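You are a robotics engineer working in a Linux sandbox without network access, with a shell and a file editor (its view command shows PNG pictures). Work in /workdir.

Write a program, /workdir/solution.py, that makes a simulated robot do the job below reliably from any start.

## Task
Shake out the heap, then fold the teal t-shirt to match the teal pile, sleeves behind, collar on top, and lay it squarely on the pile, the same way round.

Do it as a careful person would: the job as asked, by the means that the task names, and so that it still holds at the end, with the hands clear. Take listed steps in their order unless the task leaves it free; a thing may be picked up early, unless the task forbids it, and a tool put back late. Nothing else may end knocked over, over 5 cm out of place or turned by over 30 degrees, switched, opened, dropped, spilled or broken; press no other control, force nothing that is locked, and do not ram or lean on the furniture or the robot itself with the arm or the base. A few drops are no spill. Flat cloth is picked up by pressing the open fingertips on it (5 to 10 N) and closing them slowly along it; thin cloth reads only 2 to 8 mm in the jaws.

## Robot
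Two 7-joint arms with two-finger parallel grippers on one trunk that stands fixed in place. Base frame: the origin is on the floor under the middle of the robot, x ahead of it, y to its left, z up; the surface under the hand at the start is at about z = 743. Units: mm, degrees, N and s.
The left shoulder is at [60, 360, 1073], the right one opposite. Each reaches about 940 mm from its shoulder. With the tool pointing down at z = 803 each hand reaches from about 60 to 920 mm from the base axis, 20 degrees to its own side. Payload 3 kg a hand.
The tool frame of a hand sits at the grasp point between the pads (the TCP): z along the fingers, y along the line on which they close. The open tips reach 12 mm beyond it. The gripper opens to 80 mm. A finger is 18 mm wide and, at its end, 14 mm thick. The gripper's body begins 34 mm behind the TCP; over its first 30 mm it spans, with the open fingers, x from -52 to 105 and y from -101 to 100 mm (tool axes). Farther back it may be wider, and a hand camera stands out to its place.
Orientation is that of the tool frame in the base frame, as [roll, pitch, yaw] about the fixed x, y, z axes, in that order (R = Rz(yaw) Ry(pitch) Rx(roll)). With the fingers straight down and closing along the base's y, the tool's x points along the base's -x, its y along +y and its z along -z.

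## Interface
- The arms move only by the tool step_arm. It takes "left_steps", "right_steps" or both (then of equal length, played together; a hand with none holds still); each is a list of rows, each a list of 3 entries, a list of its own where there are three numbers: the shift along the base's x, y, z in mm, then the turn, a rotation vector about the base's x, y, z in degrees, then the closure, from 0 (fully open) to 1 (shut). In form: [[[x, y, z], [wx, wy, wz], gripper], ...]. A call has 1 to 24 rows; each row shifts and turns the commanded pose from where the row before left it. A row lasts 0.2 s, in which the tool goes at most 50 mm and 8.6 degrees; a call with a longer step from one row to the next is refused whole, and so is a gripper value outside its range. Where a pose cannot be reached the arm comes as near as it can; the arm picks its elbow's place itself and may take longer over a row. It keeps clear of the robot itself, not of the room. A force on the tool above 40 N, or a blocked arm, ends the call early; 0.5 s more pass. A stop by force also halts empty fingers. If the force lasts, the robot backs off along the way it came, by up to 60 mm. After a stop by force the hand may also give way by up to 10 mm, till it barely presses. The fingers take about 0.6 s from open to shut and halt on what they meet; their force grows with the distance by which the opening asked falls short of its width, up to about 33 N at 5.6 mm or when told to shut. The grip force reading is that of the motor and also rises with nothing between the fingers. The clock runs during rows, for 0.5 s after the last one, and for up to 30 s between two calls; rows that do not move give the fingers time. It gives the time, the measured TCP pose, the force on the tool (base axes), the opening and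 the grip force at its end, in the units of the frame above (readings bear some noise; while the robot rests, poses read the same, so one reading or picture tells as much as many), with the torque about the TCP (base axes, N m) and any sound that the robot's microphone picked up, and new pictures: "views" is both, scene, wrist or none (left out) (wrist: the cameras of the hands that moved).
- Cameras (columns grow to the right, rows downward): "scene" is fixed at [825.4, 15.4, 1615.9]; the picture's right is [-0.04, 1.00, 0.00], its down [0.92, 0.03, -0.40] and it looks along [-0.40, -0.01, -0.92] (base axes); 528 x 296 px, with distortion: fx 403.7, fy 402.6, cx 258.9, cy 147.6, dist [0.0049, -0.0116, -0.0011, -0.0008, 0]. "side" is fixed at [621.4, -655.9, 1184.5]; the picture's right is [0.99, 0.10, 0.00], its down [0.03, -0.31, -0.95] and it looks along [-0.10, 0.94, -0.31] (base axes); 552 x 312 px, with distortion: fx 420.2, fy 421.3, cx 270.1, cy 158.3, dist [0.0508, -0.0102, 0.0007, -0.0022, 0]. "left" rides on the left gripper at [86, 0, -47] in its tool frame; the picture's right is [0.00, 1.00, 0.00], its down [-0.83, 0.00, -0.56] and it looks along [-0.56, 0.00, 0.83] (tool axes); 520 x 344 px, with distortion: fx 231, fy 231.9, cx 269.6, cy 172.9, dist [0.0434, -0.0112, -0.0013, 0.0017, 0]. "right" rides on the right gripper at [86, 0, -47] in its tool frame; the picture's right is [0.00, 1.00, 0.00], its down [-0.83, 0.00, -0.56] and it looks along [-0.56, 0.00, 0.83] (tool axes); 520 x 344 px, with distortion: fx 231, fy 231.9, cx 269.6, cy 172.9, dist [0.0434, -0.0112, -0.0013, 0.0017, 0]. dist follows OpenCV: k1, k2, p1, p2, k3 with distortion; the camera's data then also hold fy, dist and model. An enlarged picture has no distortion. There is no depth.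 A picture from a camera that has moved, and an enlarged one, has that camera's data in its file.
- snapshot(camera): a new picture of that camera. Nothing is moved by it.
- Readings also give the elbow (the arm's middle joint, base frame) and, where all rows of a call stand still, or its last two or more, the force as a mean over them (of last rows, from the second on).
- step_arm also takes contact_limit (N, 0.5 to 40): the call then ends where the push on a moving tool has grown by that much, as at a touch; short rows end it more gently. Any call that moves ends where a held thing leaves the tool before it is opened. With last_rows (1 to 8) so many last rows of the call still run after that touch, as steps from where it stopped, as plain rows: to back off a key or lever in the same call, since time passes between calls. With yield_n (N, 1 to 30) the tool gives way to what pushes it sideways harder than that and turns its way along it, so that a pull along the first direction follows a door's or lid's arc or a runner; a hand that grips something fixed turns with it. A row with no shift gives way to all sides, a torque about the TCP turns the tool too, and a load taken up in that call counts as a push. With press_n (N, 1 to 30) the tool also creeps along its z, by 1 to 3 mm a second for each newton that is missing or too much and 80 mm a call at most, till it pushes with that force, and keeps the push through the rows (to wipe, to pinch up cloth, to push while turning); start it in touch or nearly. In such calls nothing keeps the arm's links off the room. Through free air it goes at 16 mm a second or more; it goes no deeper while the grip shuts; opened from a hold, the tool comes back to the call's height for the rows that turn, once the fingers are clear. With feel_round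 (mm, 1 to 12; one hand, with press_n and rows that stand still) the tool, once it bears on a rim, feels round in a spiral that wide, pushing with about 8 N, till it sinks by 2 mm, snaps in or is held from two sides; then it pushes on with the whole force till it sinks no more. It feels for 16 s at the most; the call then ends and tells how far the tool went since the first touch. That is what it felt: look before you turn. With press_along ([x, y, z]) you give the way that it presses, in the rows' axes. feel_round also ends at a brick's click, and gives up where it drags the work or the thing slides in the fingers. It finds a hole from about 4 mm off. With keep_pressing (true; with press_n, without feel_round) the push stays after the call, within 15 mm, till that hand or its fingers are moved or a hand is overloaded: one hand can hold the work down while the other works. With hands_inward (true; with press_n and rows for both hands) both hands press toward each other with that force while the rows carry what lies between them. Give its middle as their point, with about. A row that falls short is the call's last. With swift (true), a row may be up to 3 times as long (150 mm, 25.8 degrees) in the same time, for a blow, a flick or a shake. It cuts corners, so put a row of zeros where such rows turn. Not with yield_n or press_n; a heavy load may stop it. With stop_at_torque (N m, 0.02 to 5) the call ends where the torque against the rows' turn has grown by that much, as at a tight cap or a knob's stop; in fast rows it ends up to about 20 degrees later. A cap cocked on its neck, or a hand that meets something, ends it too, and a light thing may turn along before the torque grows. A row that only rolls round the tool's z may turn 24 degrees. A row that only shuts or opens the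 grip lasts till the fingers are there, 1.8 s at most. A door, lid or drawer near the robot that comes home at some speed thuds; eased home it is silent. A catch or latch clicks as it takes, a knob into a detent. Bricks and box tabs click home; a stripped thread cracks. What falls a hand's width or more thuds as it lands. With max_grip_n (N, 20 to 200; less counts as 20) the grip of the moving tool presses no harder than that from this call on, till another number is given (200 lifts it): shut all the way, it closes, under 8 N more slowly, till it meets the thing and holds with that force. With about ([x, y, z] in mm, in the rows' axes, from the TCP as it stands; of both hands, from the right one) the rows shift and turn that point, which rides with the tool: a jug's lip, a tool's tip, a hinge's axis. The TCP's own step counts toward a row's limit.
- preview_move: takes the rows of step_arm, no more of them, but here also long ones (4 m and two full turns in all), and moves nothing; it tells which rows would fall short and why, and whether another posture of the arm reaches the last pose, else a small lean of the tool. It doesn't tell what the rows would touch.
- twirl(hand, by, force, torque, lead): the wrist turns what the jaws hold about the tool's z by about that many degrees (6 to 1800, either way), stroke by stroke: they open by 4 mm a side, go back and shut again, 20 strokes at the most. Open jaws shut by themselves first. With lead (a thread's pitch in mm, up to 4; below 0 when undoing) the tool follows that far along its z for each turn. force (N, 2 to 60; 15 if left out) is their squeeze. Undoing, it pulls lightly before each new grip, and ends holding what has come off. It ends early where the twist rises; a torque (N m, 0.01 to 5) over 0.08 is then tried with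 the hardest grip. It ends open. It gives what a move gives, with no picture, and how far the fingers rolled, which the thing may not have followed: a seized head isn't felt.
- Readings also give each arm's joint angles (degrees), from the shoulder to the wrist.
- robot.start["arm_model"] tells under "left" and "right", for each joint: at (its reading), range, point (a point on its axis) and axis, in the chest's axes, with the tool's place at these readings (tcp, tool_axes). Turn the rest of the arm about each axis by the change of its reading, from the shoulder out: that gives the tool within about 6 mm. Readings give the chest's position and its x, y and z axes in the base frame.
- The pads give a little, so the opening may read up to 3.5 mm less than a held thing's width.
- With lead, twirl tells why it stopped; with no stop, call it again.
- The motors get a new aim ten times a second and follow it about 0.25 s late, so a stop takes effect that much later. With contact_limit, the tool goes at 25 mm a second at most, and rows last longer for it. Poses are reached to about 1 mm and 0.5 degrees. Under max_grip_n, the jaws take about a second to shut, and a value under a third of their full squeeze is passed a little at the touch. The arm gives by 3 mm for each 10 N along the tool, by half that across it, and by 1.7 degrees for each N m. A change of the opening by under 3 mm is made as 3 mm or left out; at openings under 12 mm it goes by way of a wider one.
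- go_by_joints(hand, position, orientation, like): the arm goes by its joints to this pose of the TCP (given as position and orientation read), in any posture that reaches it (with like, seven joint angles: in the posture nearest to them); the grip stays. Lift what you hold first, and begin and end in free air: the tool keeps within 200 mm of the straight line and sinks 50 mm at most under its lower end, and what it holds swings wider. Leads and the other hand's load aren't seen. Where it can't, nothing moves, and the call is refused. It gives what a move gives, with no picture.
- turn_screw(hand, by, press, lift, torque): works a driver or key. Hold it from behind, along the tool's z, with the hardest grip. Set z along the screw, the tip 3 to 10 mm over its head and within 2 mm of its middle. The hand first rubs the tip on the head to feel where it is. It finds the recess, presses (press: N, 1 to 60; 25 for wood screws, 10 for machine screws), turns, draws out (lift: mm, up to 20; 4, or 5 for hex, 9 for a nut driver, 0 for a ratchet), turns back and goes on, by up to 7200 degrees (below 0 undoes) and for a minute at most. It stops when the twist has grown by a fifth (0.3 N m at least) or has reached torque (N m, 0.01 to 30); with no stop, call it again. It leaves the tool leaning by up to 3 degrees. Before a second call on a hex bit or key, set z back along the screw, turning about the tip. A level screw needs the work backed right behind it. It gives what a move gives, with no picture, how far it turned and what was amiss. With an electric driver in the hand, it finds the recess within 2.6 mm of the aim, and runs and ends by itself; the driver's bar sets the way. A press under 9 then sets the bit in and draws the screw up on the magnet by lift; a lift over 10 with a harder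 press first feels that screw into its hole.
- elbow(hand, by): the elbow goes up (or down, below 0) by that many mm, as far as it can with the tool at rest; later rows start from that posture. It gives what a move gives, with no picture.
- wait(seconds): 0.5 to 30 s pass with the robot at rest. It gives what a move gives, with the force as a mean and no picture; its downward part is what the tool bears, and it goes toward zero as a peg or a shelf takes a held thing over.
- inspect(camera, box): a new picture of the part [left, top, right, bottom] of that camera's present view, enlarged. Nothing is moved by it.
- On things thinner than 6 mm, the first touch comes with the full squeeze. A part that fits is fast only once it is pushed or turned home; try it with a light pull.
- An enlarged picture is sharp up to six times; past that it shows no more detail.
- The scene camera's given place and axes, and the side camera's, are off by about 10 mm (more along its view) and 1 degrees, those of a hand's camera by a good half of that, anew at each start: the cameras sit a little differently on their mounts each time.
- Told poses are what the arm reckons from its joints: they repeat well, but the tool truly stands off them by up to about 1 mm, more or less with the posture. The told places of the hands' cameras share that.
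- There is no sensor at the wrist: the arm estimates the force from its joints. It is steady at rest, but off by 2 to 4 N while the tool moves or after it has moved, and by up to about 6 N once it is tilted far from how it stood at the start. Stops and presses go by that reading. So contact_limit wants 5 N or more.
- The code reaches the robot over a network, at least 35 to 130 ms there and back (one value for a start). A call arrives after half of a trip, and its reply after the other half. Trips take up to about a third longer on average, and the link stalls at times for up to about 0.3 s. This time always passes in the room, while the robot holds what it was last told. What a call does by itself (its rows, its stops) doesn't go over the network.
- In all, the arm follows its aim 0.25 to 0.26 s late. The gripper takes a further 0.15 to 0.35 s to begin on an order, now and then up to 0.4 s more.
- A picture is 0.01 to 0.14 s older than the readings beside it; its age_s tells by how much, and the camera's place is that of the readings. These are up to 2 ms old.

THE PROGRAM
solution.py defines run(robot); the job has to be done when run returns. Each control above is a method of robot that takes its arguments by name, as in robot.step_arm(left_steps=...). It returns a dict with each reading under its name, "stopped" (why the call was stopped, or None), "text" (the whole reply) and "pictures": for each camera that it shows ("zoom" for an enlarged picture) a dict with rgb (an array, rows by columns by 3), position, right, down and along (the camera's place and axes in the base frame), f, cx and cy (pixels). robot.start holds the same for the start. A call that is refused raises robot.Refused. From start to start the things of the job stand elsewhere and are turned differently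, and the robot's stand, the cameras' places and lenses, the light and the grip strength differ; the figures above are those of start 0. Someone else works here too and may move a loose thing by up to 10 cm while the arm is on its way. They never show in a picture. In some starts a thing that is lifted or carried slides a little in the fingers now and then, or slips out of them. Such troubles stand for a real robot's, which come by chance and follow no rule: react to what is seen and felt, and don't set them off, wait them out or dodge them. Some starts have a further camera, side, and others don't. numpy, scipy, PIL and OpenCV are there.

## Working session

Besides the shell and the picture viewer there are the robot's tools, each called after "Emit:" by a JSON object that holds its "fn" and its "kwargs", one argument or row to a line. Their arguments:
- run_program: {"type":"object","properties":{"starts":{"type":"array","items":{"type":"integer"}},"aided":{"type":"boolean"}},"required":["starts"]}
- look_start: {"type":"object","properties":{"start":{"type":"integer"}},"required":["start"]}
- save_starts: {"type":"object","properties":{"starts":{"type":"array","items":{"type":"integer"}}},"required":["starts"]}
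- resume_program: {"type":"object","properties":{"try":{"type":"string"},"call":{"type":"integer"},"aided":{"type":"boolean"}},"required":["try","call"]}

Start 0 reads:
time_s: 0.0
left_position: [451.0, 258.6, 1008.8]
left_orientation: [180.0, 0.0, -180.0]
left_force: [0.0, 0.0, 0.0]
left_moment: [0.0, 0.0, 0.0]
left_opening: 80.0
left_gripper_force: 0.0
left_joint angles: [7.6, -20.4, 7.0, 150.0, 3.2, 50.3, 12.1]
left_elbow: [25.0, 354.2, 1397.9]
right_position: [493.0, -214.3, 1101.8]
right_orientation: [180.0, 0.0, -180.0]
right_force: [0.0, 0.0, 0.0]
right_moment: [0.0, 0.0, 0.0]
right_opening: 80.0
right_gripper_force: 0.0
right_joint angles: [9.7, -17.2, 8.2, 132.4, 2.7, 64.6, 16.4]
right_elbow: [42.9, -350.7, 1398.9]
chest position: [0.0, 0.0, 1073.1]
chest axes: [[1.0, 0.0, 0.0], [0.0, 1.0, 0.0], [0.0, 0.0, 1.0]]
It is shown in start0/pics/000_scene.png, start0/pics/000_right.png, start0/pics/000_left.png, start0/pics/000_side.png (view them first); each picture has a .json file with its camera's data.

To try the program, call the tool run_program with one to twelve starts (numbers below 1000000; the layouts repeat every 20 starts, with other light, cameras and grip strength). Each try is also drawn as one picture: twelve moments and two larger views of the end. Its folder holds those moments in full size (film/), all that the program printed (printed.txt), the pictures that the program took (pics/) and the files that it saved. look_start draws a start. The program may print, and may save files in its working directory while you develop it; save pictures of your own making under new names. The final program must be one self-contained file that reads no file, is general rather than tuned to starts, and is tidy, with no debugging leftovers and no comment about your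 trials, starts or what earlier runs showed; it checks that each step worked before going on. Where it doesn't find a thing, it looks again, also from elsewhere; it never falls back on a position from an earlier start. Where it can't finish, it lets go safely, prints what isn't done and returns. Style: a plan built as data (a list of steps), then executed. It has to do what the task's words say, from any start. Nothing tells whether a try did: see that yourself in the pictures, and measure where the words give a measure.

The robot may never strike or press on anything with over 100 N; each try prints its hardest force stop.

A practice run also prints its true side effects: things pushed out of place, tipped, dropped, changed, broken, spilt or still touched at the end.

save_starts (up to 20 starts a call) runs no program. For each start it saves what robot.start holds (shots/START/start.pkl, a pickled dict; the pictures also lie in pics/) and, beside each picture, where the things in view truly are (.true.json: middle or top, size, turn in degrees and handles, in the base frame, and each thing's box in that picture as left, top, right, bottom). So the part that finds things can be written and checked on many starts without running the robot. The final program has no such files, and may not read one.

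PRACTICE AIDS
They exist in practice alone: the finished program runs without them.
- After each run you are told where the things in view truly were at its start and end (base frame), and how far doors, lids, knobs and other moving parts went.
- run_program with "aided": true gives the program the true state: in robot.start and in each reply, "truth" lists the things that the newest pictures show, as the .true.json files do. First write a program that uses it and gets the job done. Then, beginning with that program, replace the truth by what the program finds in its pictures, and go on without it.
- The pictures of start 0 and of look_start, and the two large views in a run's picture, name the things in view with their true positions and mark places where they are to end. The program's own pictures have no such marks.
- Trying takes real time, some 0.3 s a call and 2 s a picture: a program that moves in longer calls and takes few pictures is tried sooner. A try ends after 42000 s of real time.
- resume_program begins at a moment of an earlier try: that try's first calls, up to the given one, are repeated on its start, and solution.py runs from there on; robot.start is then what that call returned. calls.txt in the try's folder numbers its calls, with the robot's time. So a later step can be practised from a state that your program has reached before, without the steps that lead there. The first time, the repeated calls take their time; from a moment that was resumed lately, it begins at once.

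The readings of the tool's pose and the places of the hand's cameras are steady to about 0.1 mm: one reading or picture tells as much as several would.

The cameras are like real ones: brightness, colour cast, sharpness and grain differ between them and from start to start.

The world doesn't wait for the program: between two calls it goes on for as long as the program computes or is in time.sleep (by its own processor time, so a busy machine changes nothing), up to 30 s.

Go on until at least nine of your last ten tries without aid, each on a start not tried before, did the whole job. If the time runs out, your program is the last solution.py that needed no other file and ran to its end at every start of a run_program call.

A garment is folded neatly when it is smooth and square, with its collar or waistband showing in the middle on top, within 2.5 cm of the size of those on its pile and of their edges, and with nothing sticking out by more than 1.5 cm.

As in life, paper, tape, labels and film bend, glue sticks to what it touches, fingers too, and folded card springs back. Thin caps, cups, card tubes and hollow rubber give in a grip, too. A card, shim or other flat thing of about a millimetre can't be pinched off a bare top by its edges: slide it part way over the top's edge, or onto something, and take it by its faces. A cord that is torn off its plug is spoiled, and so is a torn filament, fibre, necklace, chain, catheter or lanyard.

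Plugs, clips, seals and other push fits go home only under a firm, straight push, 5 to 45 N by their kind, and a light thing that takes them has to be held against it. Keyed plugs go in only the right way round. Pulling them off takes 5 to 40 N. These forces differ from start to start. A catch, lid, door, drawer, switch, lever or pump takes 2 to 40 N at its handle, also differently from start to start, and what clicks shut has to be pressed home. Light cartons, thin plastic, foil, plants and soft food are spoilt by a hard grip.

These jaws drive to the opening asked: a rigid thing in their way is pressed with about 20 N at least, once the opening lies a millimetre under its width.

```bash
cd /workdir; ls -laR . | head -50; for f in start0/pics/*.json; do echo $f; cat $f; echo; done; nproc; free -g; python3 --version
```

```text
.:
total 16
drwxr-xr-x  4 agent agent 4096 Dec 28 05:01 .
drwxr-xr-x 22 root  root  4096 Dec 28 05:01 ..
drwxr-xr-x  2 agent agent 4096 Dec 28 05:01 pics
drwxr-xr-x  3 agent agent 4096 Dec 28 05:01 start0

./pics:
total 8
drwxr-xr-x 2 agent agent 4096 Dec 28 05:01 .
drwxr-xr-x 4 agent agent 4096 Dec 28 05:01 ..

./start0:
total 12
drwxr-xr-x 3 agent agent 4096 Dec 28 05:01 .
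drwxr-xr-x 4 agent agent 4096 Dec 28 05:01 ..
drwxr-xr-x 2 agent agent 4096 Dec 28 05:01 pics

./start0/pics:
total 940
drwxr-xr-x 2 agent agent   4096 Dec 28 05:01 .
drwxr-xr-x 3 agent agent   4096 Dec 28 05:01 ..
-rw-r--r-- 1 agent agent    274 Jan  1  1970 000_left.json
-rw-r--r-- 1 agent agent 246330 Jan  1  1970 000_left.png
-rw-r--r-- 1 agent agent    274 Jan  1  1970 000_right.json
-rw-r--r-- 1 agent agent 210148 Jan  1  1970 000_right.png
-rw-r--r-- 1 agent agent    274 Jan  1  1970 000_scene.json
-rw-r--r-- 1 agent agent 209917 Jan  1  1970 000_scene.png
-rw-r--r-- 1 agent agent    275 Jan  1  1970 000_side.json
-rw-r--r-- 1 agent agent 261379 Jan  1  1970 000_side.png
start0/pics/000_left.json
{"position": [364.9, 258.4, 1056.4], "right": [-0.0002, 1.0, -0.0007], "down": [0.8268, 0.0006, 0.5625], "along": [0.5625, -0.0004, -0.8268], "f": 231.0, "cx": 269.6, "cy": 172.9, "fy": 231.9, "dist": [0.0434, -0.0112, -0.0013, 0.0017, 0], "model": "radial", "age_s": 0.043}
start0/pics/000_right.json
{"position": [406.6, -214.7, 1148.9], "right": [-0.0006, 1.0, -0.0001], "down": [0.8268, 0.0005, 0.5625], "along": [0.5625, 0.0003, -0.8268], "f": 231.0, "cx": 269.6, "cy": 172.9, "fy": 231.9, "dist": [0.0434, -0.0112, -0.0013, 0.0017, 0], "model": "radial", "age_s": 0.045}
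start0/pics/000_scene.json
{"position": [825.4, 15.4, 1615.9], "right": [-0.0352, 0.9994, 0.0], "down": [0.9169, 0.0323, -0.3978], "along": [-0.3976, -0.014, -0.9175], "f": 403.7, "cx": 258.9, "cy": 147.6, "fy": 402.6, "dist": [0.0049, -0.0116, -0.0011, -0.0008, 0], "model": "radial", "age_s": 0.042}
start0/pics/000_side.json
{"position": [621.4, -655.9, 1184.5], "right": [0.9946, 0.1041, 0.0], "down": [0.0327, -0.3122, -0.9495], "along": [-0.0988, 0.9443, -0.3139], "f": 420.2, "cx": 270.1, "cy": 158.3, "fy": 421.3, "dist": [0.0508, -0.0102, 0.0007, -0.0022, 0], "model": "radial", "age_s": 0.032}
2
               total        used        free      shared  buff/cache   available
Mem:               3           0           3           0           0           3
Swap:              0           0           0
Python 3.13.15
```

View /workdir/start0/pics/000_scene.png

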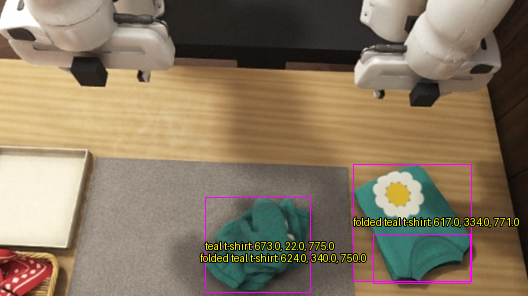

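View /workdir/start0/pics/000_side.png

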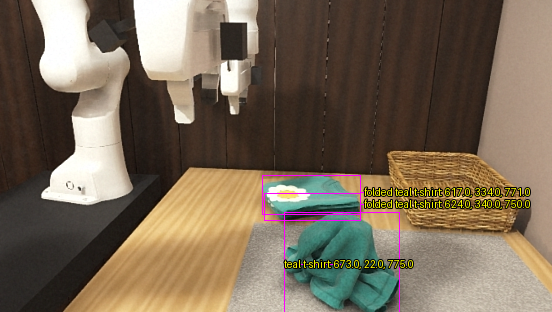

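View /workdir/start0/pics/000_left.png

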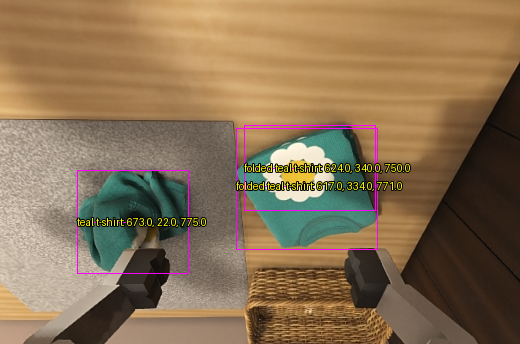

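View /workdir/start0/pics/000_right.png

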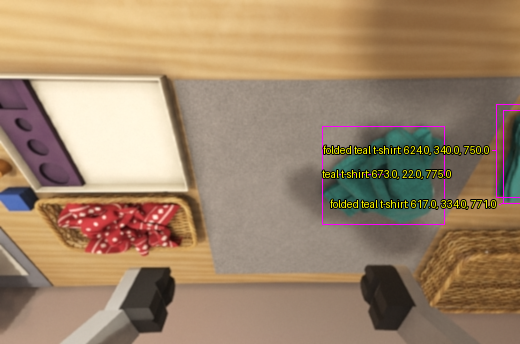

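Emit:
{"fn": "save_starts", "kwargs": {
  "starts": [0,1,2,3,4,5,6,7,8,9,10,11,12,13,14,15,16,17,18,19]
}}

```text
shots/0: start.pkl, pics/000_scene.true.json, pics/000_right.true.json, pics/000_left.true.json, pics/000_side.true.json
shots/1: start.pkl, pics/000_scene.true.json, pics/000_right.true.json, pics/000_left.true.json, pics/000_side.true.json
shots/2: start.pkl, pics/000_scene.true.json, pics/000_right.true.json, pics/000_left.true.json, pics/000_side.true.json
shots/3: start.pkl, pics/000_scene.true.json, pics/000_right.true.json, pics/000_left.true.json, pics/000_side.true.json
shots/4: start.pkl, pics/000_scene.true.json, pics/000_right.true.json, pics/000_left.true.json, pics/000_side.true.json
shots/5: start.pkl, pics/000_scene.true.json, pics/000_right.true.json, pics/000_left.true.json, pics/000_side.true.json
shots/6: start.pkl, pics/000_scene.true.json, pics/000_right.true.json, pics/000_left.true.json, pics/000_side.true.json
shots/7: start.pkl, pics/000_scene.true.json, pics/000_right.true.json, pics/000_left.true.json, pics/000_side.true.json
shots/8: start.pkl, pics/000_scene.true.json, pics/000_right.true.json, pics/000_left.true.json, pics/000_side.true.json
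shots/9: start.pkl, pics/000_scene.true.json, pics/000_right.true.json, pics/000_left.true.json, pics/000_side.true.json
shots/10: start.pkl, pics/000_scene.true.json, pics/000_right.true.json, pics/000_left.true.json, pics/000_side.true.json
shots/11: start.pkl, pics/000_scene.true.json, pics/000_right.true.json, pics/000_left.true.json, pics/000_side.true.json
shots/12: start.pkl, pics/000_scene.true.json, pics/000_right.true.json, pics/000_left.true.json, pics/000_side.true.json
shots/13: start.pkl, pics/000_scene.true.json, pics/000_right.true.json, pics/000_left.true.json, pics/000_side.true.json
shots/14: start.pkl, pics/000_scene.true.json, pics/000_right.true.json, pics/000_left.true.json, pics/000_side.true.json
shots/15: start.pkl, pics/000_scene.true.json, pics/000_right.true.json, pics/000_left.true.json, pics/000_side.true.json
shots/16: start.pkl, pics/000_scene.true.json, pics/000_right.true.json, pics/000_left.true.json, pics/000_side.true.json
shots/17: start.pkl, pics/000_scene.true.json, pics/000_right.true.json, pics/000_left.true.json, pics/000_side.true.json
shots/18: start.pkl, pics/000_scene.true.json, pics/000_right.true.json, pics/000_left.true.json, pics/000_side.true.json
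shots/19: start.pkl, pics/000_scene.true.json, pics/000_right.true.json, pics/000_left.true.json, pics/000_side.true.json
```

```bash
cd /workdir; ls shots/0 shots/0/pics; cat shots/0/pics/000_scene.true.json; echo; python3 -c "
import pickle
d=pickle.load(open('shots/0/start.pkl','rb'))
for k,v in d.items():
    if k=='pictures':
        for c,p in v.items(): print(c,{a:(b if a!='rgb' else b.shape) for a,b in p.items()})
    else: print(k,repr(v))
"; pip list 2>/dev/null
```

```text
shots/0:
pics
start.pkl

shots/0/pics:
000_left.json
000_left.png
000_left.true.json
000_right.json
000_right.png
000_right.true.json
000_scene.json
000_scene.png
000_scene.true.json
000_side.json
000_side.png
000_side.true.json
{"time_s": 0.0, "things": [{"name": "teal t-shirt", "centre": [673.0, 22.0, 775.0], "corners": [[572.0, 74.0, 746.0], [721.0, -95.0, 752.0], [769.0, -31.0, 768.0], [603.0, 122.0, 747.0]], "top_z": 854.0, "own_corners": [[594.0, 17.0, 744.0], [666.0, 27.0, 744.0], [722.0, -76.0, 744.0], [618.0, 99.0, 744.0]], "lies_open": 0.2, "neck": [757.0, 1.0, 748.0], "box": [205, 197, 310, 292]}, {"name": "folded teal t-shirt", "centre": [617.0, 334.0, 771.0], "size": [189.0, 229.0, 21.0], "yaw": -65.0, "tilt": 0, "foot_top_z": [761.0, 782.0], "box": [353, 164, 471, 281]}, {"name": "folded teal t-shirt", "centre": [624.0, 340.0, 750.0], "size": [189.0, 229.0, 21.0], "yaw": -68.0, "tilt": 0, "foot_top_z": [738.0, 762.0], "box": [373, 234, 470, 283]}]}
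stopped None
text 'time_s: 0.0\nleft_position: [451.0, 258.6, 1008.8]\nleft_orientation: [180.0, 0.0, -180.0]\nleft_force: [0.0, 0.0, 0.0]\nleft_moment: [0.0, 0.0, 0.0]\nleft_opening: 80.0\nleft_gripper_force: 0.0\nleft_joint angles: [7.6, -20.4, 7.0, 150.0, 3.2, 50.3, 12.1]\nleft_elbow: [25.0, 354.2, 1397.9]\nright_position: [493.0, -214.3, 1101.8]\nright_orientation: [180.0, 0.0, -180.0]\nright_force: [0.0, 0.0, 0.0]\nright_moment: [0.0, 0.0, 0.0]\nright_opening: 80.0\nright_gripper_force: 0.0\nright_joint angles: [9.7, -17.2, 8.2, 132.4, 2.7, 64.6, 16.4]\nright_elbow: [42.9, -350.7, 1398.9]\nchest position: [0.0, 0.0, 1073.1]\nchest axes: [[1.0, 0.0, 0.0], [0.0, 1.0, 0.0], [0.0, 0.0, 1.0]]'
time_s 0.0
left_position [451.0, 258.6, 1008.8]
left_orientation [180.0, 0.0, -180.0]
left_force [0.0, 0.0, 0.0]
left_moment [0.0, 0.0, 0.0]
left_opening 80.0
left_gripper_force 0.0
left_joint angles [7.6, -20.4, 7.0, 150.0, 3.2, 50.3, 12.1]
left_elbow [25.0, 354.2, 1397.9]
right_position [493.0, -214.3, 1101.8]
right_orientation [180.0, 0.0, -180.0]
right_force [0.0, 0.0, 0.0]
right_moment [0.0, 0.0, 0.0]
right_opening 80.0
right_gripper_force 0.0
right_joint angles [9.7, -17.2, 8.2, 132.4, 2.7, 64.6, 16.4]
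right_elbow [42.9, -350.7, 1398.9]
chest position [0.0, 0.0, 1073.1]
chest axes [[1.0, 0.0, 0.0], [0.0, 1.0, 0.0], [0.0, 0.0, 1.0]]
scene {'position': array([ 825.4,   15.4, 1615.9]), 'right': array([-0.0352,  0.9994,  0.    ]), 'down': array([ 0.9169,  0.0323, -0.3978]), 'along': array([-0.3976, -0.014 , -0.9175]), 'f': 403.7, 'cx': 258.9, 'cy': 147.6, 'fy': 402.6, 'dist': array([ 0.0049, -0.0116, -0.0011, -0.0008,  0.    ]), 'model': 'radial', 'age_s': 0.042, 'rgb': (296, 528, 3)}
right {'position': array([ 406.6, -214.7, 1148.9]), 'right': array([-6.e-04,  1.e+00, -1.e-04]), 'down': array([8.268e-01, 5.000e-04, 5.625e-01]), 'along': array([ 5.625e-01,  3.000e-04, -8.268e-01]), 'f': 231.0, 'cx': 269.6, 'cy': 172.9, 'fy': 231.9, 'dist': array([ 0.0434, -0.0112, -0.0013,  0.0017,  0.    ]), 'model': 'radial', 'age_s': 0.045, 'rgb': (344, 520, 3)}
left {'position': array([ 364.9,  258.4, 1056.4]), 'right': array([-2.e-04,  1.e+00, -7.e-04]), 'down': array([8.268e-01, 6.000e-04, 5.625e-01]), 'along': array([ 5.625e-01, -4.000e-04, -8.268e-01]), 'f': 231.0, 'cx': 269.6, 'cy': 172.9, 'fy': 231.9, 'dist': array([ 0.0434, -0.0112, -0.0013,  0.0017,  0.    ]), 'model': 'radial', 'age_s': 0.043, 'rgb': (344, 520, 3)}
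side {'position': array([ 621.4, -655.9, 1184.5]), 'right': array([0.9946, 0.1041, 0.    ]), 'down': array([ 0.0327, -0.3122, -0.9495]), 'along': array([-0.0988,  0.9443, -0.3139]), 'f': 420.2, 'cx': 270.1, 'cy': 158.3, 'fy': 421.3, 'dist': array([ 0.0508, -0.0102,  0.0007, -0.0022,  0.    ]), 'model': 'radial', 'age_s': 0.032, 'rgb': (312, 552, 3)}
arm_model {'left': {'at': [7.55, -20.42, 7.0, 150.04, 3.19, 50.26, 12.08], 'range': [[-164.0, 164.0], [-99.0, 99.0], [-164.0, 164.0], [6.0, 174.0], [-164.0, 164.0], [-33.0, 179.0], [-209.0, 119.0]], 'point': [[60.0, 360.0, 0.0], [60.0, 360.0, 0.0], [-49.3, 374.5, 296.1], [25.4, 354.4, 324.7], [364.8, 277.1, 142.7], [364.8, 277.1, 142.7], [450.9, 258.6, 35.8]], 'axis': [[0.0, 0.0, -1.0], [0.1314, 0.9913, 0.0], [0.3459, -0.0459, -0.9371], [0.2437, 0.9689, 0.0426], [-0.7522, 0.1612, 0.6389], [0.2093, 0.9779, -0.0003], [-0.0004, 0.0004, 1.0]], 'slides': [False, False, False, False, False, False, False], 'tcp': [450.9, 258.6, -64.2], 'tool_axes': [[-1.0, 0.0001, -0.0004], [0.0001, 1.0, -0.0004], [0.0004, -0.0004, -1.0]]}, 'right': {'at': [9.72, -17.2, 8.21, 132.45, 2.68, 64.58, 16.4], 'range': [[-164.0, 164.0], [-99.0, 99.0], [-164.0, 164.0], [6.0, 174.0], [-164.0, 164.0], [-33.0, 179.0], [-209.0, 119.0]], 'point': [[60.0, -360.0, 0.0], [60.0, -360.0, 0.0], [-32.1, -375.8, 301.9], [42.8, -351.0, 326.0], [408.4, -239.3, 235.8], [408.4, -239.3, 235.8], [492.8, -214.4, 128.8]], 'axis': [[0.0, 0.0, 1.0], [-0.1688, 0.9856, 0.0], [-0.2914, -0.0499, 0.9553], [-0.3015, 0.9525, -0.0422], [0.8666, 0.2553, -0.4288], [-0.2826, 0.9592, 0.0001], [0.0005, 0.0002, -1.0]], 'slides': [False, False, False, False, False, False, False], 'tcp': [492.9, -214.4, 28.8], 'tool_axes': [[-1.0, -0.0002, -0.0005], [-0.0002, 1.0, 0.0002], [0.0005, 0.0002, -1.0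]]}}
```

```bash
cd /workdir; mkdir -p v; cat > sheet0.py <<'E'
import pickle,numpy as np,cv2,json
for cam in ['scene','left','right']:
  for part in range(2):
    ims=[]
    for s in range(part*10,part*10+10):
        d=pickle.load(open(f'shots/{s}/start.pkl','rb'))
        im=cv2.resize(d['pictures'][cam]['rgb'],(520,310))[:,:,::-1].copy()
        cv2.putText(im,str(s),(5,25),0,0.9,(0,0,255),2)
        ims.append(im)
    ims+= [ims[0]*0]*2
    cv2.imwrite(f'v/{cam}{part}.png',np.vstack([np.hstack(ims[i:i+3]) for i in range(0,12,3)]))
for s in range(20):
    d=pickle.load(open(f'shots/{s}/start.pkl','rb'))
    print(s,list(d['pictures']),d['pictures']['scene']['rgb'].shape,d['pictures']['scene']['position'],d['pictures']['left']['rgb'].shape,d['pictures']['left']['f'],d['left_position'],d['right_position'],d['chest position'])
E
python3 sheet0.py
```

```text
0 ['scene', 'right', 'left', 'side'] (296, 528, 3) [ 825.4   15.4 1615.9] (344, 520, 3) 231.0 [451.0, 258.6, 1008.8] [493.0, -214.3, 1101.8] [0.0, 0.0, 1073.1]
1 ['scene', 'right', 'left', 'side'] (296, 528, 3) [ 398.5  103.8 1645. ] (344, 520, 3) 231.0 [641.4, 240.7, 1027.9] [531.9, -276.5, 1037.3] [0.1, 0.0, 1073.1]
2 ['scene', 'right', 'left', 'side'] (296, 528, 3) [ 657.1  -62.1 1618.1] (344, 520, 3) 231.0 [484.7, 213.3, 1076.7] [513.1, -207.5, 1080.2] [0.1, 0.2, 1072.7]
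3 ['scene', 'right', 'left', 'side'] (296, 528, 3) [ 471.1  -64.1 1617.6] (344, 520, 3) 231.0 [521.0, 139.7, 1067.3] [551.4, -232.3, 1097.0] [-0.2, 0.0, 1073.1]
4 ['scene', 'right', 'left', 'side'] (296, 528, 3) [ 690.1  -18.3 1621.1] (344, 520, 3) 231.0 [529.3, 174.9, 1039.0] [502.5, -299.2, 1030.9] [0.1, 0.0, 1073.0]
5 ['scene', 'right', 'left', 'side'] (296, 528, 3) [ 404.2  -29.5 1665.9] (344, 520, 3) 231.0 [572.3, 273.9, 1027.4] [489.1, -271.5, 1043.1] [-0.1, 0.0, 1072.9]
6 ['scene', 'right', 'left', 'side'] (296, 528, 3) [ 813.7   19.2 1600.9] (344, 520, 3) 231.0 [549.4, 181.4, 1063.3] [550.5, -297.5, 1079.1] [-0.0, -0.1, 1073.0]
7 ['scene', 'right', 'left', 'side'] (296, 528, 3) [ 739.   -82.9 1653.2] (344, 520, 3) 231.0 [466.6, 219.1, 1105.2] [527.2, -258.4, 1017.7] [0.1, -0.1, 1072.9]
8 ['scene', 'right', 'left', 'side'] (296, 528, 3) [ 415.    19.  1667.2] (344, 520, 3) 231.0 [581.9, 191.4, 1071.9] [451.9, -273.0, 1109.0] [0.0, 0.0, 1073.0]
9 ['scene', 'right', 'left', 'side'] (296, 528, 3) [ 781.3  152.1 1668.6] (344, 520, 3) 231.0 [609.5, 333.9, 1112.2] [495.0, -220.1, 1014.6] [0.1, 0.1, 1072.9]
10 ['scene', 'right', 'left', 'side'] (296, 528, 3) [ 359.5  157.2 1595.8] (344, 520, 3) 231.0 [628.6, 228.0, 1008.4] [552.5, -241.0, 1022.4] [-0.0, 0.1, 1073.0]
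11 ['scene', 'right', 'left', 'side'] (296, 528, 3) [ 386.6   62.  1669.9] (344, 520, 3) 231.0 [613.4, 276.7, 1078.3] [592.1, -255.0, 1074.8] [-0.1, -0.1, 1072.9]
12 ['scene', 'right', 'left', 'side'] (296, 528, 3) [ 407.3 -141.8 1602.7] (344, 520, 3) 231.0 [531.3, 174.1, 1063.7] [455.9, -246.7, 1007.8] [-0.0, 0.0, 1072.9]
13 ['scene', 'right', 'left', 'side'] (296, 528, 3) [ 666.7  -64.4 1642.2] (344, 520, 3) 231.0 [629.0, 203.6, 1085.1] [553.0, -229.2, 1039.7] [0.2, 0.1, 1073.1]
14 ['scene', 'right', 'left', 'side'] (296, 528, 3) [ 425.4 -112.1 1615.2] (344, 520, 3) 231.0 [561.5, 152.4, 1040.4] [489.3, -211.3, 1105.7] [-0.1, 0.1, 1073.0]
15 ['scene', 'right', 'left', 'side'] (296, 528, 3) [ 310.4  150.4 1630.7] (344, 520, 3) 231.0 [504.7, 233.3, 1019.4] [604.2, -269.7, 1109.9] [0.2, -0.1, 1073.0]
16 ['scene', 'right', 'left', 'side'] (296, 528, 3) [ 754.6  -51.6 1670.9] (344, 520, 3) 231.0 [583.5, 281.8, 1074.0] [538.3, -270.0, 1106.5] [0.0, 0.1, 1072.9]
17 ['scene', 'right', 'left', 'side'] (296, 528, 3) [ 816.2   82.1 1649.9] (344, 520, 3) 231.0 [508.5, 297.4, 1019.7] [572.7, -278.0, 1080.2] [0.1, 0.0, 1072.9]
18 ['scene', 'right', 'left', 'side'] (296, 528, 3) [ 341.9  -12.2 1589.5] (344, 520, 3) 231.0 [525.9, 129.9, 1009.5] [506.1, -263.5, 1076.2] [-0.0, 0.1, 1072.9]
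19 ['scene', 'right', 'left', 'side'] (296, 528, 3) [ 589.9  -47.  1688.9] (344, 520, 3) 231.0 [549.4, 193.0, 1076.9] [576.3, -343.8, 1091.6] [0.1, -0.1, 1073.1]
```

View /workdir/v/scene0.png

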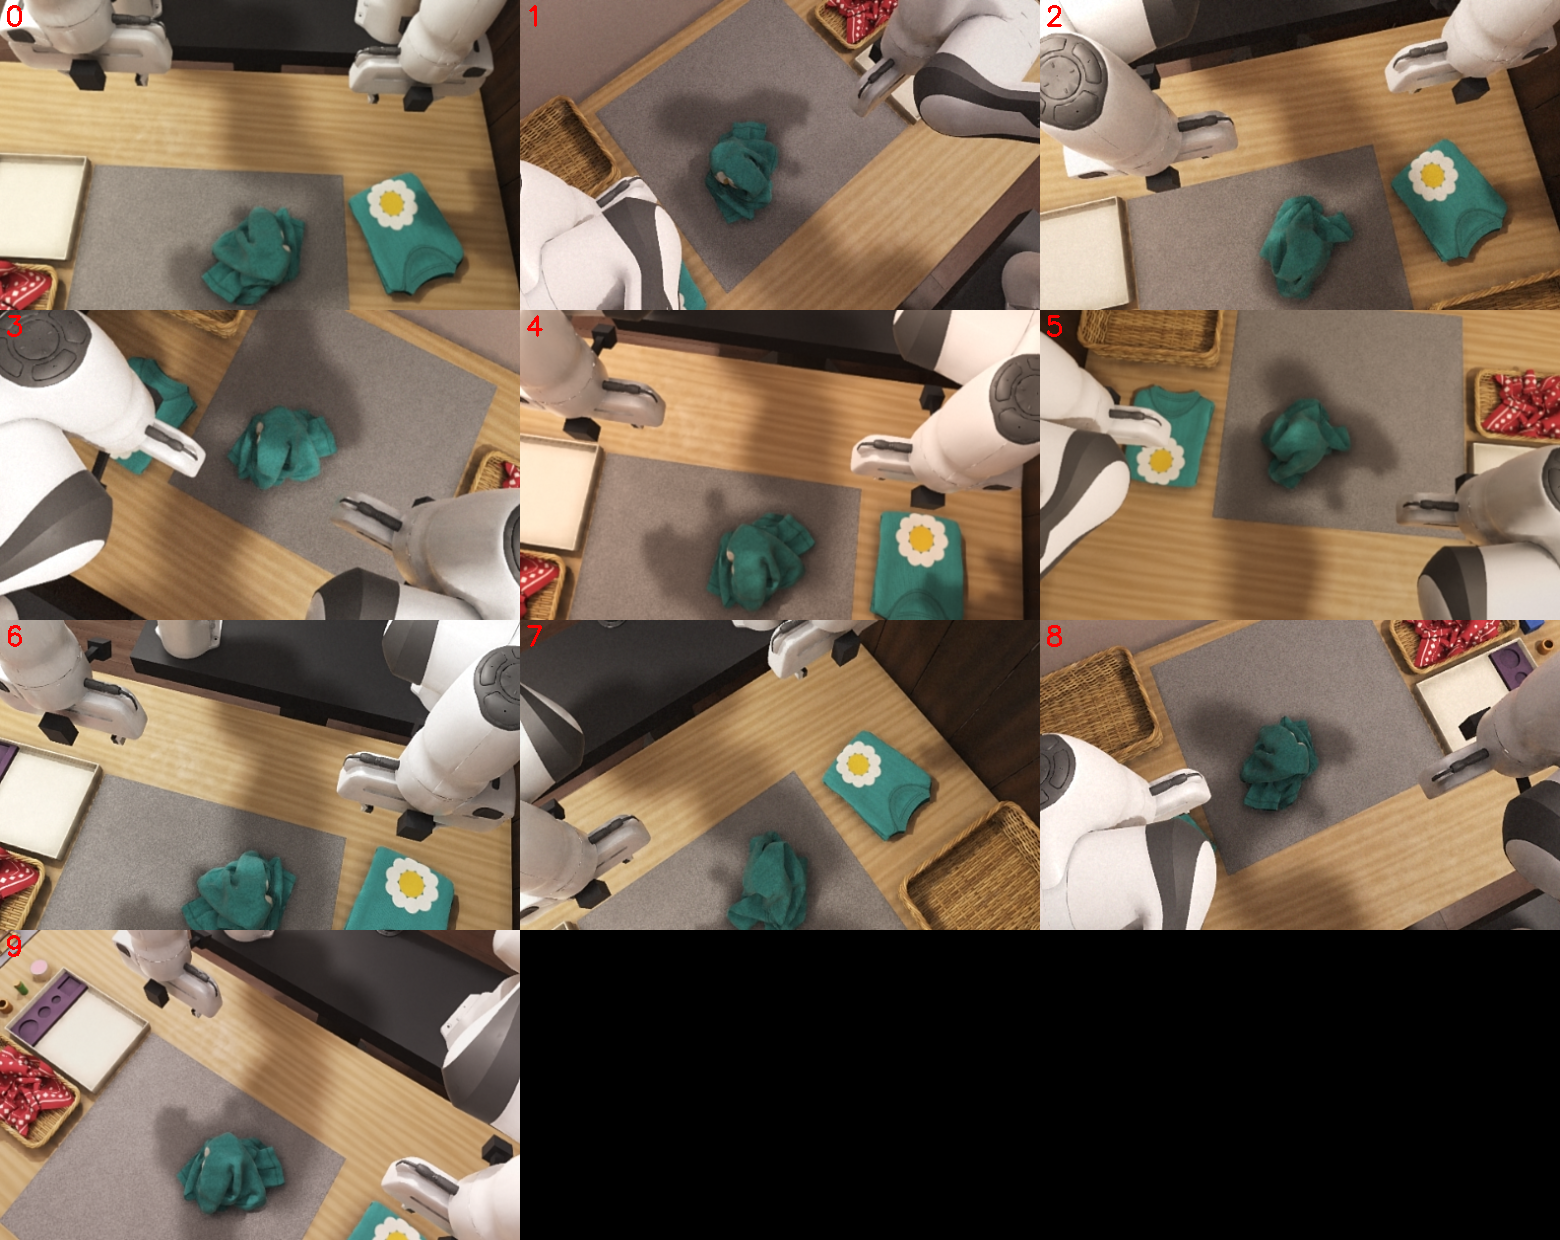

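View /workdir/v/scene1.png

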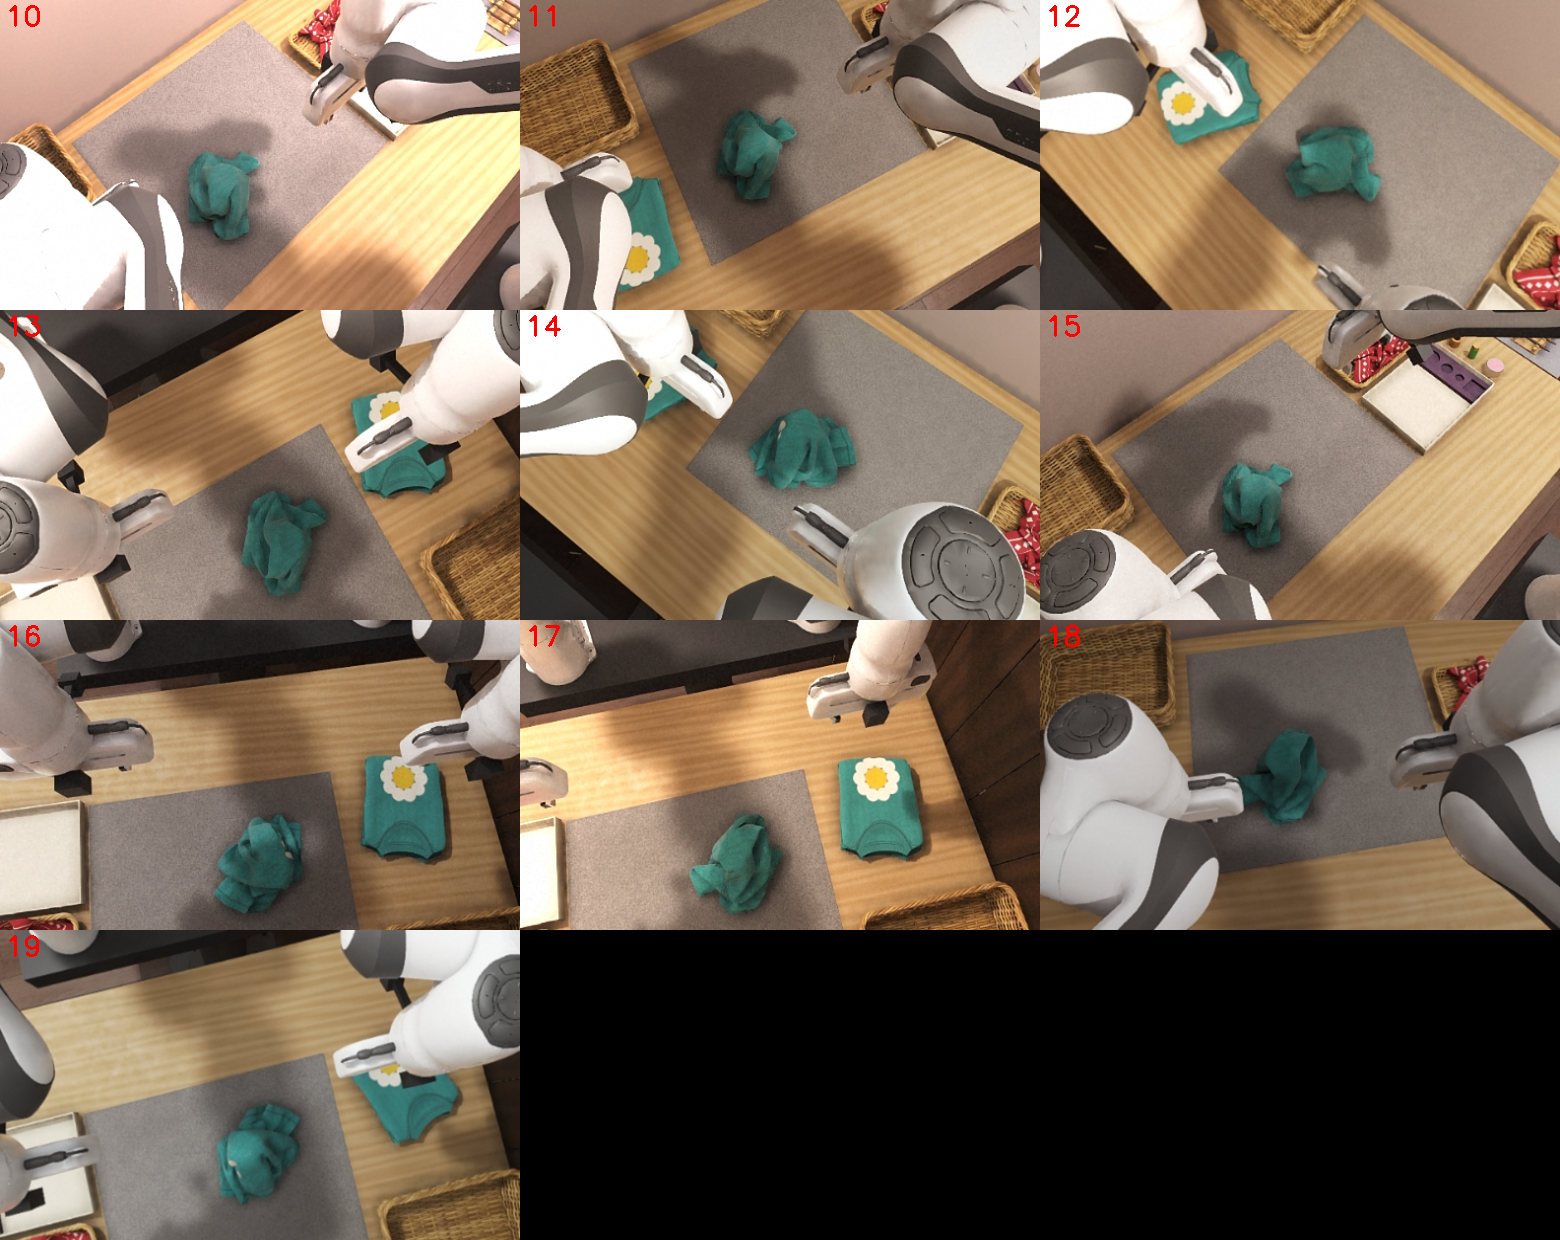

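```bash
cd /workdir; python3 -c "
import json,glob
for s in range(20):
    seen={}
    for f in glob.glob(f'shots/{s}/pics/*.true.json'):
        for t in json.load(open(f))['things']:
            seen[(t['name'],tuple(t['centre']))]=t
    print(s)
    for t in seen.values():
        print('   ',{k:v for k,v in t.items() if k in('name','centre','size','yaw','foot_top_z','top_z','lies_open')})
"; python3 -c "import cv2,scipy,numpy;print(cv2.__version__,scipy.__version__,numpy.__version__)"; python3 -c "import matplotlib" ; which gcc g++ cc
```

```text
0
    {'name': 'teal t-shirt', 'centre': [673.0, 22.0, 775.0], 'top_z': 854.0, 'lies_open': 0.2}
    {'name': 'folded teal t-shirt', 'centre': [617.0, 334.0, 771.0], 'size': [189.0, 229.0, 21.0], 'yaw': -65.0, 'foot_top_z': [761.0, 782.0]}
    {'name': 'folded teal t-shirt', 'centre': [624.0, 340.0, 750.0], 'size': [189.0, 229.0, 21.0], 'yaw': -68.0, 'foot_top_z': [738.0, 762.0]}
1
    {'name': 'teal t-shirt', 'centre': [673.0, -27.0, 775.0], 'top_z': 854.0, 'lies_open': 0.2}
    {'name': 'folded teal t-shirt', 'centre': [609.0, 280.0, 771.0], 'size': [189.0, 229.0, 21.0], 'yaw': -95.0, 'foot_top_z': [761.0, 782.0]}
    {'name': 'folded teal t-shirt', 'centre': [619.0, 278.0, 750.0], 'size': [189.0, 229.0, 21.0], 'yaw': -98.0, 'foot_top_z': [738.0, 762.0]}
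    {'name': 'wicker basket', 'centre': [945.0, 343.0, 785.0], 'size': [330.0, 250.0, 90.0], 'yaw': -90.0, 'foot_top_z': [740.0, 830.0]}
    {'name': 'gift tray', 'centre': [592.0, -577.0, 755.0], 'size': [300.0, 218.0, 30.0], 'yaw': -90.0, 'foot_top_z': [740.0, 770.0]}
2
    {'name': 'teal t-shirt', 'centre': [671.0, -50.0, 778.0], 'top_z': 860.0, 'lies_open': 0.18}
    {'name': 'folded teal t-shirt', 'centre': [647.0, 292.0, 771.0], 'size': [189.0, 229.0, 21.0], 'yaw': -66.0, 'foot_top_z': [761.0, 782.0]}
    {'name': 'folded teal t-shirt', 'centre': [654.0, 298.0, 750.0], 'size': [189.0, 229.0, 21.0], 'yaw': -68.0, 'foot_top_z': [738.0, 762.0]}
3
    {'name': 'teal t-shirt', 'centre': [673.0, -28.0, 775.0], 'top_z': 854.0, 'lies_open': 0.2}
    {'name': 'folded teal t-shirt', 'centre': [591.0, 284.0, 771.0], 'size': [189.0, 229.0, 21.0], 'yaw': -99.0, 'foot_top_z': [761.0, 782.0]}
    {'name': 'folded teal t-shirt', 'centre': [601.0, 281.0, 750.0], 'size': [189.0, 229.0, 21.0], 'yaw': -101.0, 'foot_top_z': [738.0, 762.0]}
4
    {'name': 'teal t-shirt', 'centre': [667.0, -46.0, 775.0], 'top_z': 854.0, 'lies_open': 0.2}
    {'name': 'folded teal t-shirt', 'centre': [643.0, 288.0, 771.0], 'size': [189.0, 229.0, 21.0], 'yaw': -90.0, 'foot_top_z': [761.0, 782.0]}
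    {'name': 'folded teal t-shirt', 'centre': [653.0, 291.0, 750.0], 'size': [189.0, 229.0, 21.0], 'yaw': -93.0, 'foot_top_z': [738.0, 762.0]}
    {'name': 'gift tray', 'centre': [592.0, -577.0, 755.0], 'size': [300.0, 218.0, 30.0], 'yaw': -90.0, 'foot_top_z': [740.0, 770.0]}
5
    {'name': 'teal t-shirt', 'centre': [669.0, -23.0, 778.0], 'top_z': 860.0, 'lies_open': 0.18}
    {'name': 'folded teal t-shirt', 'centre': [659.0, 283.0, 771.0], 'size': [189.0, 229.0, 21.0], 'yaw': -93.0, 'foot_top_z': [761.0, 782.0]}
    {'name': 'folded teal t-shirt', 'centre': [669.0, 283.0, 750.0], 'size': [189.0, 229.0, 21.0], 'yaw': -96.0, 'foot_top_z': [738.0, 762.0]}
6
    {'name': 'teal t-shirt', 'centre': [673.0, -28.0, 775.0], 'top_z': 854.0, 'lies_open': 0.2}
    {'name': 'folded teal t-shirt', 'centre': [620.0, 288.0, 771.0], 'size': [189.0, 229.0, 21.0], 'yaw': -103.0, 'foot_top_z': [761.0, 782.0]}
    {'name': 'folded teal t-shirt', 'centre': [629.0, 286.0, 750.0], 'size': [189.0, 229.0, 21.0], 'yaw': -105.0, 'foot_top_z': [738.0, 762.0]}
7
    {'name': 'teal t-shirt', 'centre': [669.0, -24.0, 778.0], 'top_z': 860.0, 'lies_open': 0.18}
    {'name': 'folded teal t-shirt', 'centre': [635.0, 302.0, 771.0], 'size': [189.0, 229.0, 21.0], 'yaw': -76.0, 'foot_top_z': [761.0, 782.0]}
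    {'name': 'folded teal t-shirt', 'centre': [645.0, 315.0, 750.0], 'size': [189.0, 229.0, 21.0], 'yaw': -79.0, 'foot_top_z': [738.0, 762.0]}
    {'name': 'gift tray', 'centre': [592.0, -578.0, 755.0], 'size': [300.0, 218.0, 30.0], 'yaw': -90.0, 'foot_top_z': [740.0, 770.0]}
8
    {'name': 'teal t-shirt', 'centre': [667.0, -46.0, 775.0], 'top_z': 854.0, 'lies_open': 0.2}
    {'name': 'folded teal t-shirt', 'centre': [618.0, 276.0, 771.0], 'size': [189.0, 229.0, 21.0], 'yaw': -69.0, 'foot_top_z': [761.0, 782.0]}
    {'name': 'folded teal t-shirt', 'centre': [626.0, 285.0, 750.0], 'size': [189.0, 229.0, 21.0], 'yaw': -71.0, 'foot_top_z': [738.0, 762.0]}
9
    {'name': 'teal t-shirt', 'centre': [667.0, 4.0, 775.0], 'top_z': 854.0, 'lies_open': 0.2}
    {'name': 'folded teal t-shirt', 'centre': [655.0, 375.0, 771.0], 'size': [189.0, 229.0, 21.0], 'yaw': -96.0, 'foot_top_z': [761.0, 782.0]}
    {'name': 'folded teal t-shirt', 'centre': [665.0, 372.0, 750.0], 'size': [189.0, 229.0, 21.0], 'yaw': -99.0, 'foot_top_z': [738.0, 762.0]}
    {'name': 'gift tray', 'centre': [592.0, -527.0, 755.0], 'size': [300.0, 218.0, 30.0], 'yaw': -90.0, 'foot_top_z': [740.0, 770.0]}
10
    {'name': 'teal t-shirt', 'centre': [669.0, -23.0, 778.0], 'top_z': 860.0, 'lies_open': 0.18}
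    {'name': 'folded teal t-shirt', 'centre': [633.0, 301.0, 771.0], 'size': [189.0, 229.0, 21.0], 'yaw': -86.0, 'foot_top_z': [761.0, 782.0]}
    {'name': 'folded teal t-shirt', 'centre': [645.0, 308.0, 750.0], 'size': [189.0, 229.0, 21.0], 'yaw': -88.0, 'foot_top_z': [738.0, 762.0]}
    {'name': 'wicker basket', 'centre': [945.0, 343.0, 785.0], 'size': [330.0, 250.0, 90.0], 'yaw': -90.0, 'foot_top_z': [740.0, 830.0]}
11
    {'name': 'teal t-shirt', 'centre': [669.0, -23.0, 778.0], 'top_z': 860.0, 'lies_open': 0.18}
    {'name': 'folded teal t-shirt', 'centre': [634.0, 294.0, 771.0], 'size': [189.0, 229.0, 21.0], 'yaw': -95.0, 'foot_top_z': [761.0, 782.0]}
    {'name': 'folded teal t-shirt', 'centre': [644.0, 292.0, 750.0], 'size': [189.0, 229.0, 21.0], 'yaw': -97.0, 'foot_top_z': [738.0, 762.0]}
12
    {'name': 'teal t-shirt', 'centre': [669.0, -24.0, 778.0], 'top_z': 860.0, 'lies_open': 0.18}
    {'name': 'folded teal t-shirt', 'centre': [597.0, 290.0, 771.0], 'size': [189.0, 229.0, 21.0], 'yaw': -116.0, 'foot_top_z': [761.0, 782.0]}
    {'name': 'folded teal t-shirt', 'centre': [606.0, 294.0, 750.0], 'size': [189.0, 229.0, 21.0], 'yaw': -119.0, 'foot_top_z': [738.0, 762.0]}
13
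    {'name': 'teal t-shirt', 'centre': [671.0, 0.0, 778.0], 'top_z': 860.0, 'lies_open': 0.18}
    {'name': 'folded teal t-shirt', 'centre': [613.0, 334.0, 771.0], 'size': [189.0, 229.0, 21.0], 'yaw': -110.0, 'foot_top_z': [761.0, 782.0]}
    {'name': 'folded teal t-shirt', 'centre': [622.0, 337.0, 750.0], 'size': [189.0, 229.0, 21.0], 'yaw': -113.0, 'foot_top_z': [738.0, 762.0]}
    {'name': 'gift tray', 'centre': [592.0, -527.0, 755.0], 'size': [300.0, 218.0, 30.0], 'yaw': -90.0, 'foot_top_z': [740.0, 770.0]}
14
    {'name': 'teal t-shirt', 'centre': [673.0, -28.0, 775.0], 'top_z': 854.0, 'lies_open': 0.2}
    {'name': 'folded teal t-shirt', 'centre': [637.0, 336.0, 771.0], 'size': [189.0, 229.0, 21.0], 'yaw': -112.0, 'foot_top_z': [761.0, 782.0]}
    {'name': 'folded teal t-shirt', 'centre': [646.0, 340.0, 750.0], 'size': [189.0, 229.0, 21.0], 'yaw': -114.0, 'foot_top_z': [738.0, 762.0]}
15
    {'name': 'teal t-shirt', 'centre': [669.0, -23.0, 778.0], 'top_z': 860.0, 'lies_open': 0.18}
    {'name': 'folded teal t-shirt', 'centre': [645.0, 332.0, 771.0], 'size': [189.0, 229.0, 21.0], 'yaw': -75.0, 'foot_top_z': [761.0, 782.0]}
    {'name': 'folded teal t-shirt', 'centre': [655.0, 345.0, 750.0], 'size': [189.0, 229.0, 21.0], 'yaw': -78.0, 'foot_top_z': [738.0, 762.0]}
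16
    {'name': 'teal t-shirt', 'centre': [673.0, -27.0, 775.0], 'top_z': 854.0, 'lies_open': 0.2}
    {'name': 'folded teal t-shirt', 'centre': [597.0, 308.0, 771.0], 'size': [189.0, 229.0, 21.0], 'yaw': -103.0, 'foot_top_z': [761.0, 782.0]}
    {'name': 'folded teal t-shirt', 'centre': [606.0, 306.0, 750.0], 'size': [189.0, 229.0, 21.0], 'yaw': -105.0, 'foot_top_z': [738.0, 762.0]}
17
    {'name': 'teal t-shirt', 'centre': [669.0, 27.0, 778.0], 'top_z': 860.0, 'lies_open': 0.18}
    {'name': 'folded teal t-shirt', 'centre': [620.0, 356.0, 771.0], 'size': [189.0, 229.0, 21.0], 'yaw': -101.0, 'foot_top_z': [761.0, 782.0]}
    {'name': 'folded teal t-shirt', 'centre': [630.0, 354.0, 750.0], 'size': [189.0, 229.0, 21.0], 'yaw': -104.0, 'foot_top_z': [738.0, 762.0]}
    {'name': 'gift tray', 'centre': [592.0, -527.0, 755.0], 'size': [300.0, 218.0, 30.0], 'yaw': -90.0, 'foot_top_z': [740.0, 770.0]}
18
    {'name': 'teal t-shirt', 'centre': [671.0, -50.0, 778.0], 'top_z': 860.0, 'lies_open': 0.18}
    {'name': 'folded teal t-shirt', 'centre': [590.0, 361.0, 771.0], 'size': [189.0, 229.0, 21.0], 'yaw': -86.0, 'foot_top_z': [761.0, 782.0]}
    {'name': 'folded teal t-shirt', 'centre': [602.0, 368.0, 750.0], 'size': [189.0, 229.0, 21.0], 'yaw': -88.0, 'foot_top_z': [738.0, 762.0]}
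19
    {'name': 'teal t-shirt', 'centre': [667.0, -46.0, 775.0], 'top_z': 854.0, 'lies_open': 0.2}
    {'name': 'folded teal t-shirt', 'centre': [605.0, 318.0, 771.0], 'size': [189.0, 229.0, 21.0], 'yaw': -67.0, 'foot_top_z': [761.0, 782.0]}
    {'name': 'folded teal t-shirt', 'centre': [612.0, 325.0, 750.0], 'size': [189.0, 229.0, 21.0], 'yaw': -69.0, 'foot_top_z': [738.0, 762.0]}
    {'name': 'gift tray', 'centre': [592.0, -577.0, 755.0], 'size': [300.0, 218.0, 30.0], 'yaw': -90.0, 'foot_top_z': [740.0, 770.0]}
4.12.0 1.16.1 2.3.5Traceback (most recent call last):
  File "<string>", line 1, in <module>
    import matplotlib
ModuleNotFoundError: No module named 'matplotlib'
which: no gcc in (/usr/local/sbin:/usr/local/bin:/usr/sbin:/usr/bin:/sbin:/bin)
which: no g++ in (/usr/local/sbin:/usr/local/bin:/usr/sbin:/usr/bin:/sbin:/bin)
which: no cc in (/usr/local/sbin:/usr/local/bin:/usr/sbin:/usr/bin:/sbin:/bin)
```

```bash
cd /workdir; mkdir -p dev; cat > dev/base.py <<'E'
import math, time, pickle
import numpy as np, cv2
from scipy.spatial.transform import Rotation as Rot

DOWN = np.diag([-1.0, 1.0, -1.0])
def A(*v): return np.array(v, float)
def rz(a): return Rot.from_euler('z', a, degrees=True).as_matrix()
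def ry(a): return Rot.from_euler('y', a, degrees=True).as_matrix()
def rx(a): return Rot.from_euler('x', a, degrees=True).as_matrix()

class Bot:
    def __init__(s, robot):
        s.r = robot; s.last = robot.start
        s.grip = {h: (1.0 if s.last[h+'_opening'] < 20 else 1-s.last[h+'_opening']/80) for h in ('left','right')}
        s.n = 0; s.t0 = time.time()
    def pos(s, h): return np.array(s.last[h+'_position'], float)
    def rot(s, h): return Rot.from_euler('xyz', s.last[h+'_orientation'], degrees=True).as_matrix()
    def log(s, tag=''):
        l = s.last
        print(f"[{time.time()-s.t0:6.0f}s sim {l['time_s']:6.1f}] {tag}", l['stopped'] or '', *[f"| {h[0]} {l[h+'_position']} {l[h+'_orientation']} F{l[h+'_force']} o{l[h+'_opening']}" for h in ('left','right')], flush=True)
    def call(s, **kw):
        s.last = s.r.step_arm(**kw); return s.last
    def move(s, left=None, right=None, speed=45, turn=8, n=None, **kw):
        goals = {h: g for h, g in (('left', left), ('right', right)) if g is not None}
        d = {}
        need = 1
        for h, g in goals.items():
            p, R, c = (list(g) + [None, None])[:3]
            dp = np.zeros(3) if p is None else np.array(p, float) - s.pos(h)
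            w = np.zeros(3) if R is None else Rot.from_matrix(R @ s.rot(h).T).as_rotvec(degrees=True)
            if c is not None: s.grip[h] = c
            d[h] = (dp, w); need = max(need, np.linalg.norm(dp)/speed, np.linalg.norm(w)/turn)
        n = n or math.ceil(need)
        left_n = n
        while left_n > 0:
            k = min(24, left_n); left_n -= k
            s.call(**{h+'_steps': [[(dp/n).tolist(), (w/n).tolist(), s.grip[h]]]*k for h, (dp, w) in d.items()}, **kw)
            if s.last['stopped']: break
        return s.last
    def snap(s, cam, name=None, box=None):
        r = s.r.snapshot(camera=cam) if box is None else s.r.inspect(camera=cam, box=box)
        p = list(r['pictures'].values())[0]
        s.n += 1
        q = dict(p); q['truth'] = r.get('truth')
        pickle.dump(q, open(f'{name or "p%03d"%s.n}.pkl', 'wb'))
        return q
E
cat > dev/e1.py <<'E'
def run(robot):
    b = Bot(robot); b.log('start')
    T = robot.start['truth']; print(T)
    b.move(left=(A(560,200,1250), ry(25)@DOWN), right=(A(560,-250,1250), ry(25)@DOWN)); b.log('high')
    print(b.last['text'])
    b.snap('left','a_left'); b.log('snap'); b.snap('right','a_right'); b.log('snap')
    z=b.snap('left','a_zoom',[130,86,390,258]); b.log('zoom'); print({k:(v if k!='rgb' else v.shape) for k,v in z.items()})
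    sh=[t for t in (T['things'] if isinstance(T,dict) else T) if t['name']=='teal t-shirt'][0]
    c=np.array(sh['centre'])
    b.move(left=(A(450,350,1100), DOWN), right=(A(c[0],c[1],900), DOWN)); b.log('above')
    b.move(right=(A(c[0],c[1],790),), speed=20); b.log('in')
    b.move(right=(None,None,1.0), n=4); b.log('shut')
    b.move(right=(A(600,-50,1400),)); b.log('lift')
    b.snap('side','b_side'); b.snap('left','b_left'); q=b.snap('scene','b_scene'); print(q['truth'])
    robot.wait(seconds=3); b.log('wait')
E
cat dev/base.py dev/e1.py > solution.py
```

```text
(no output)
```

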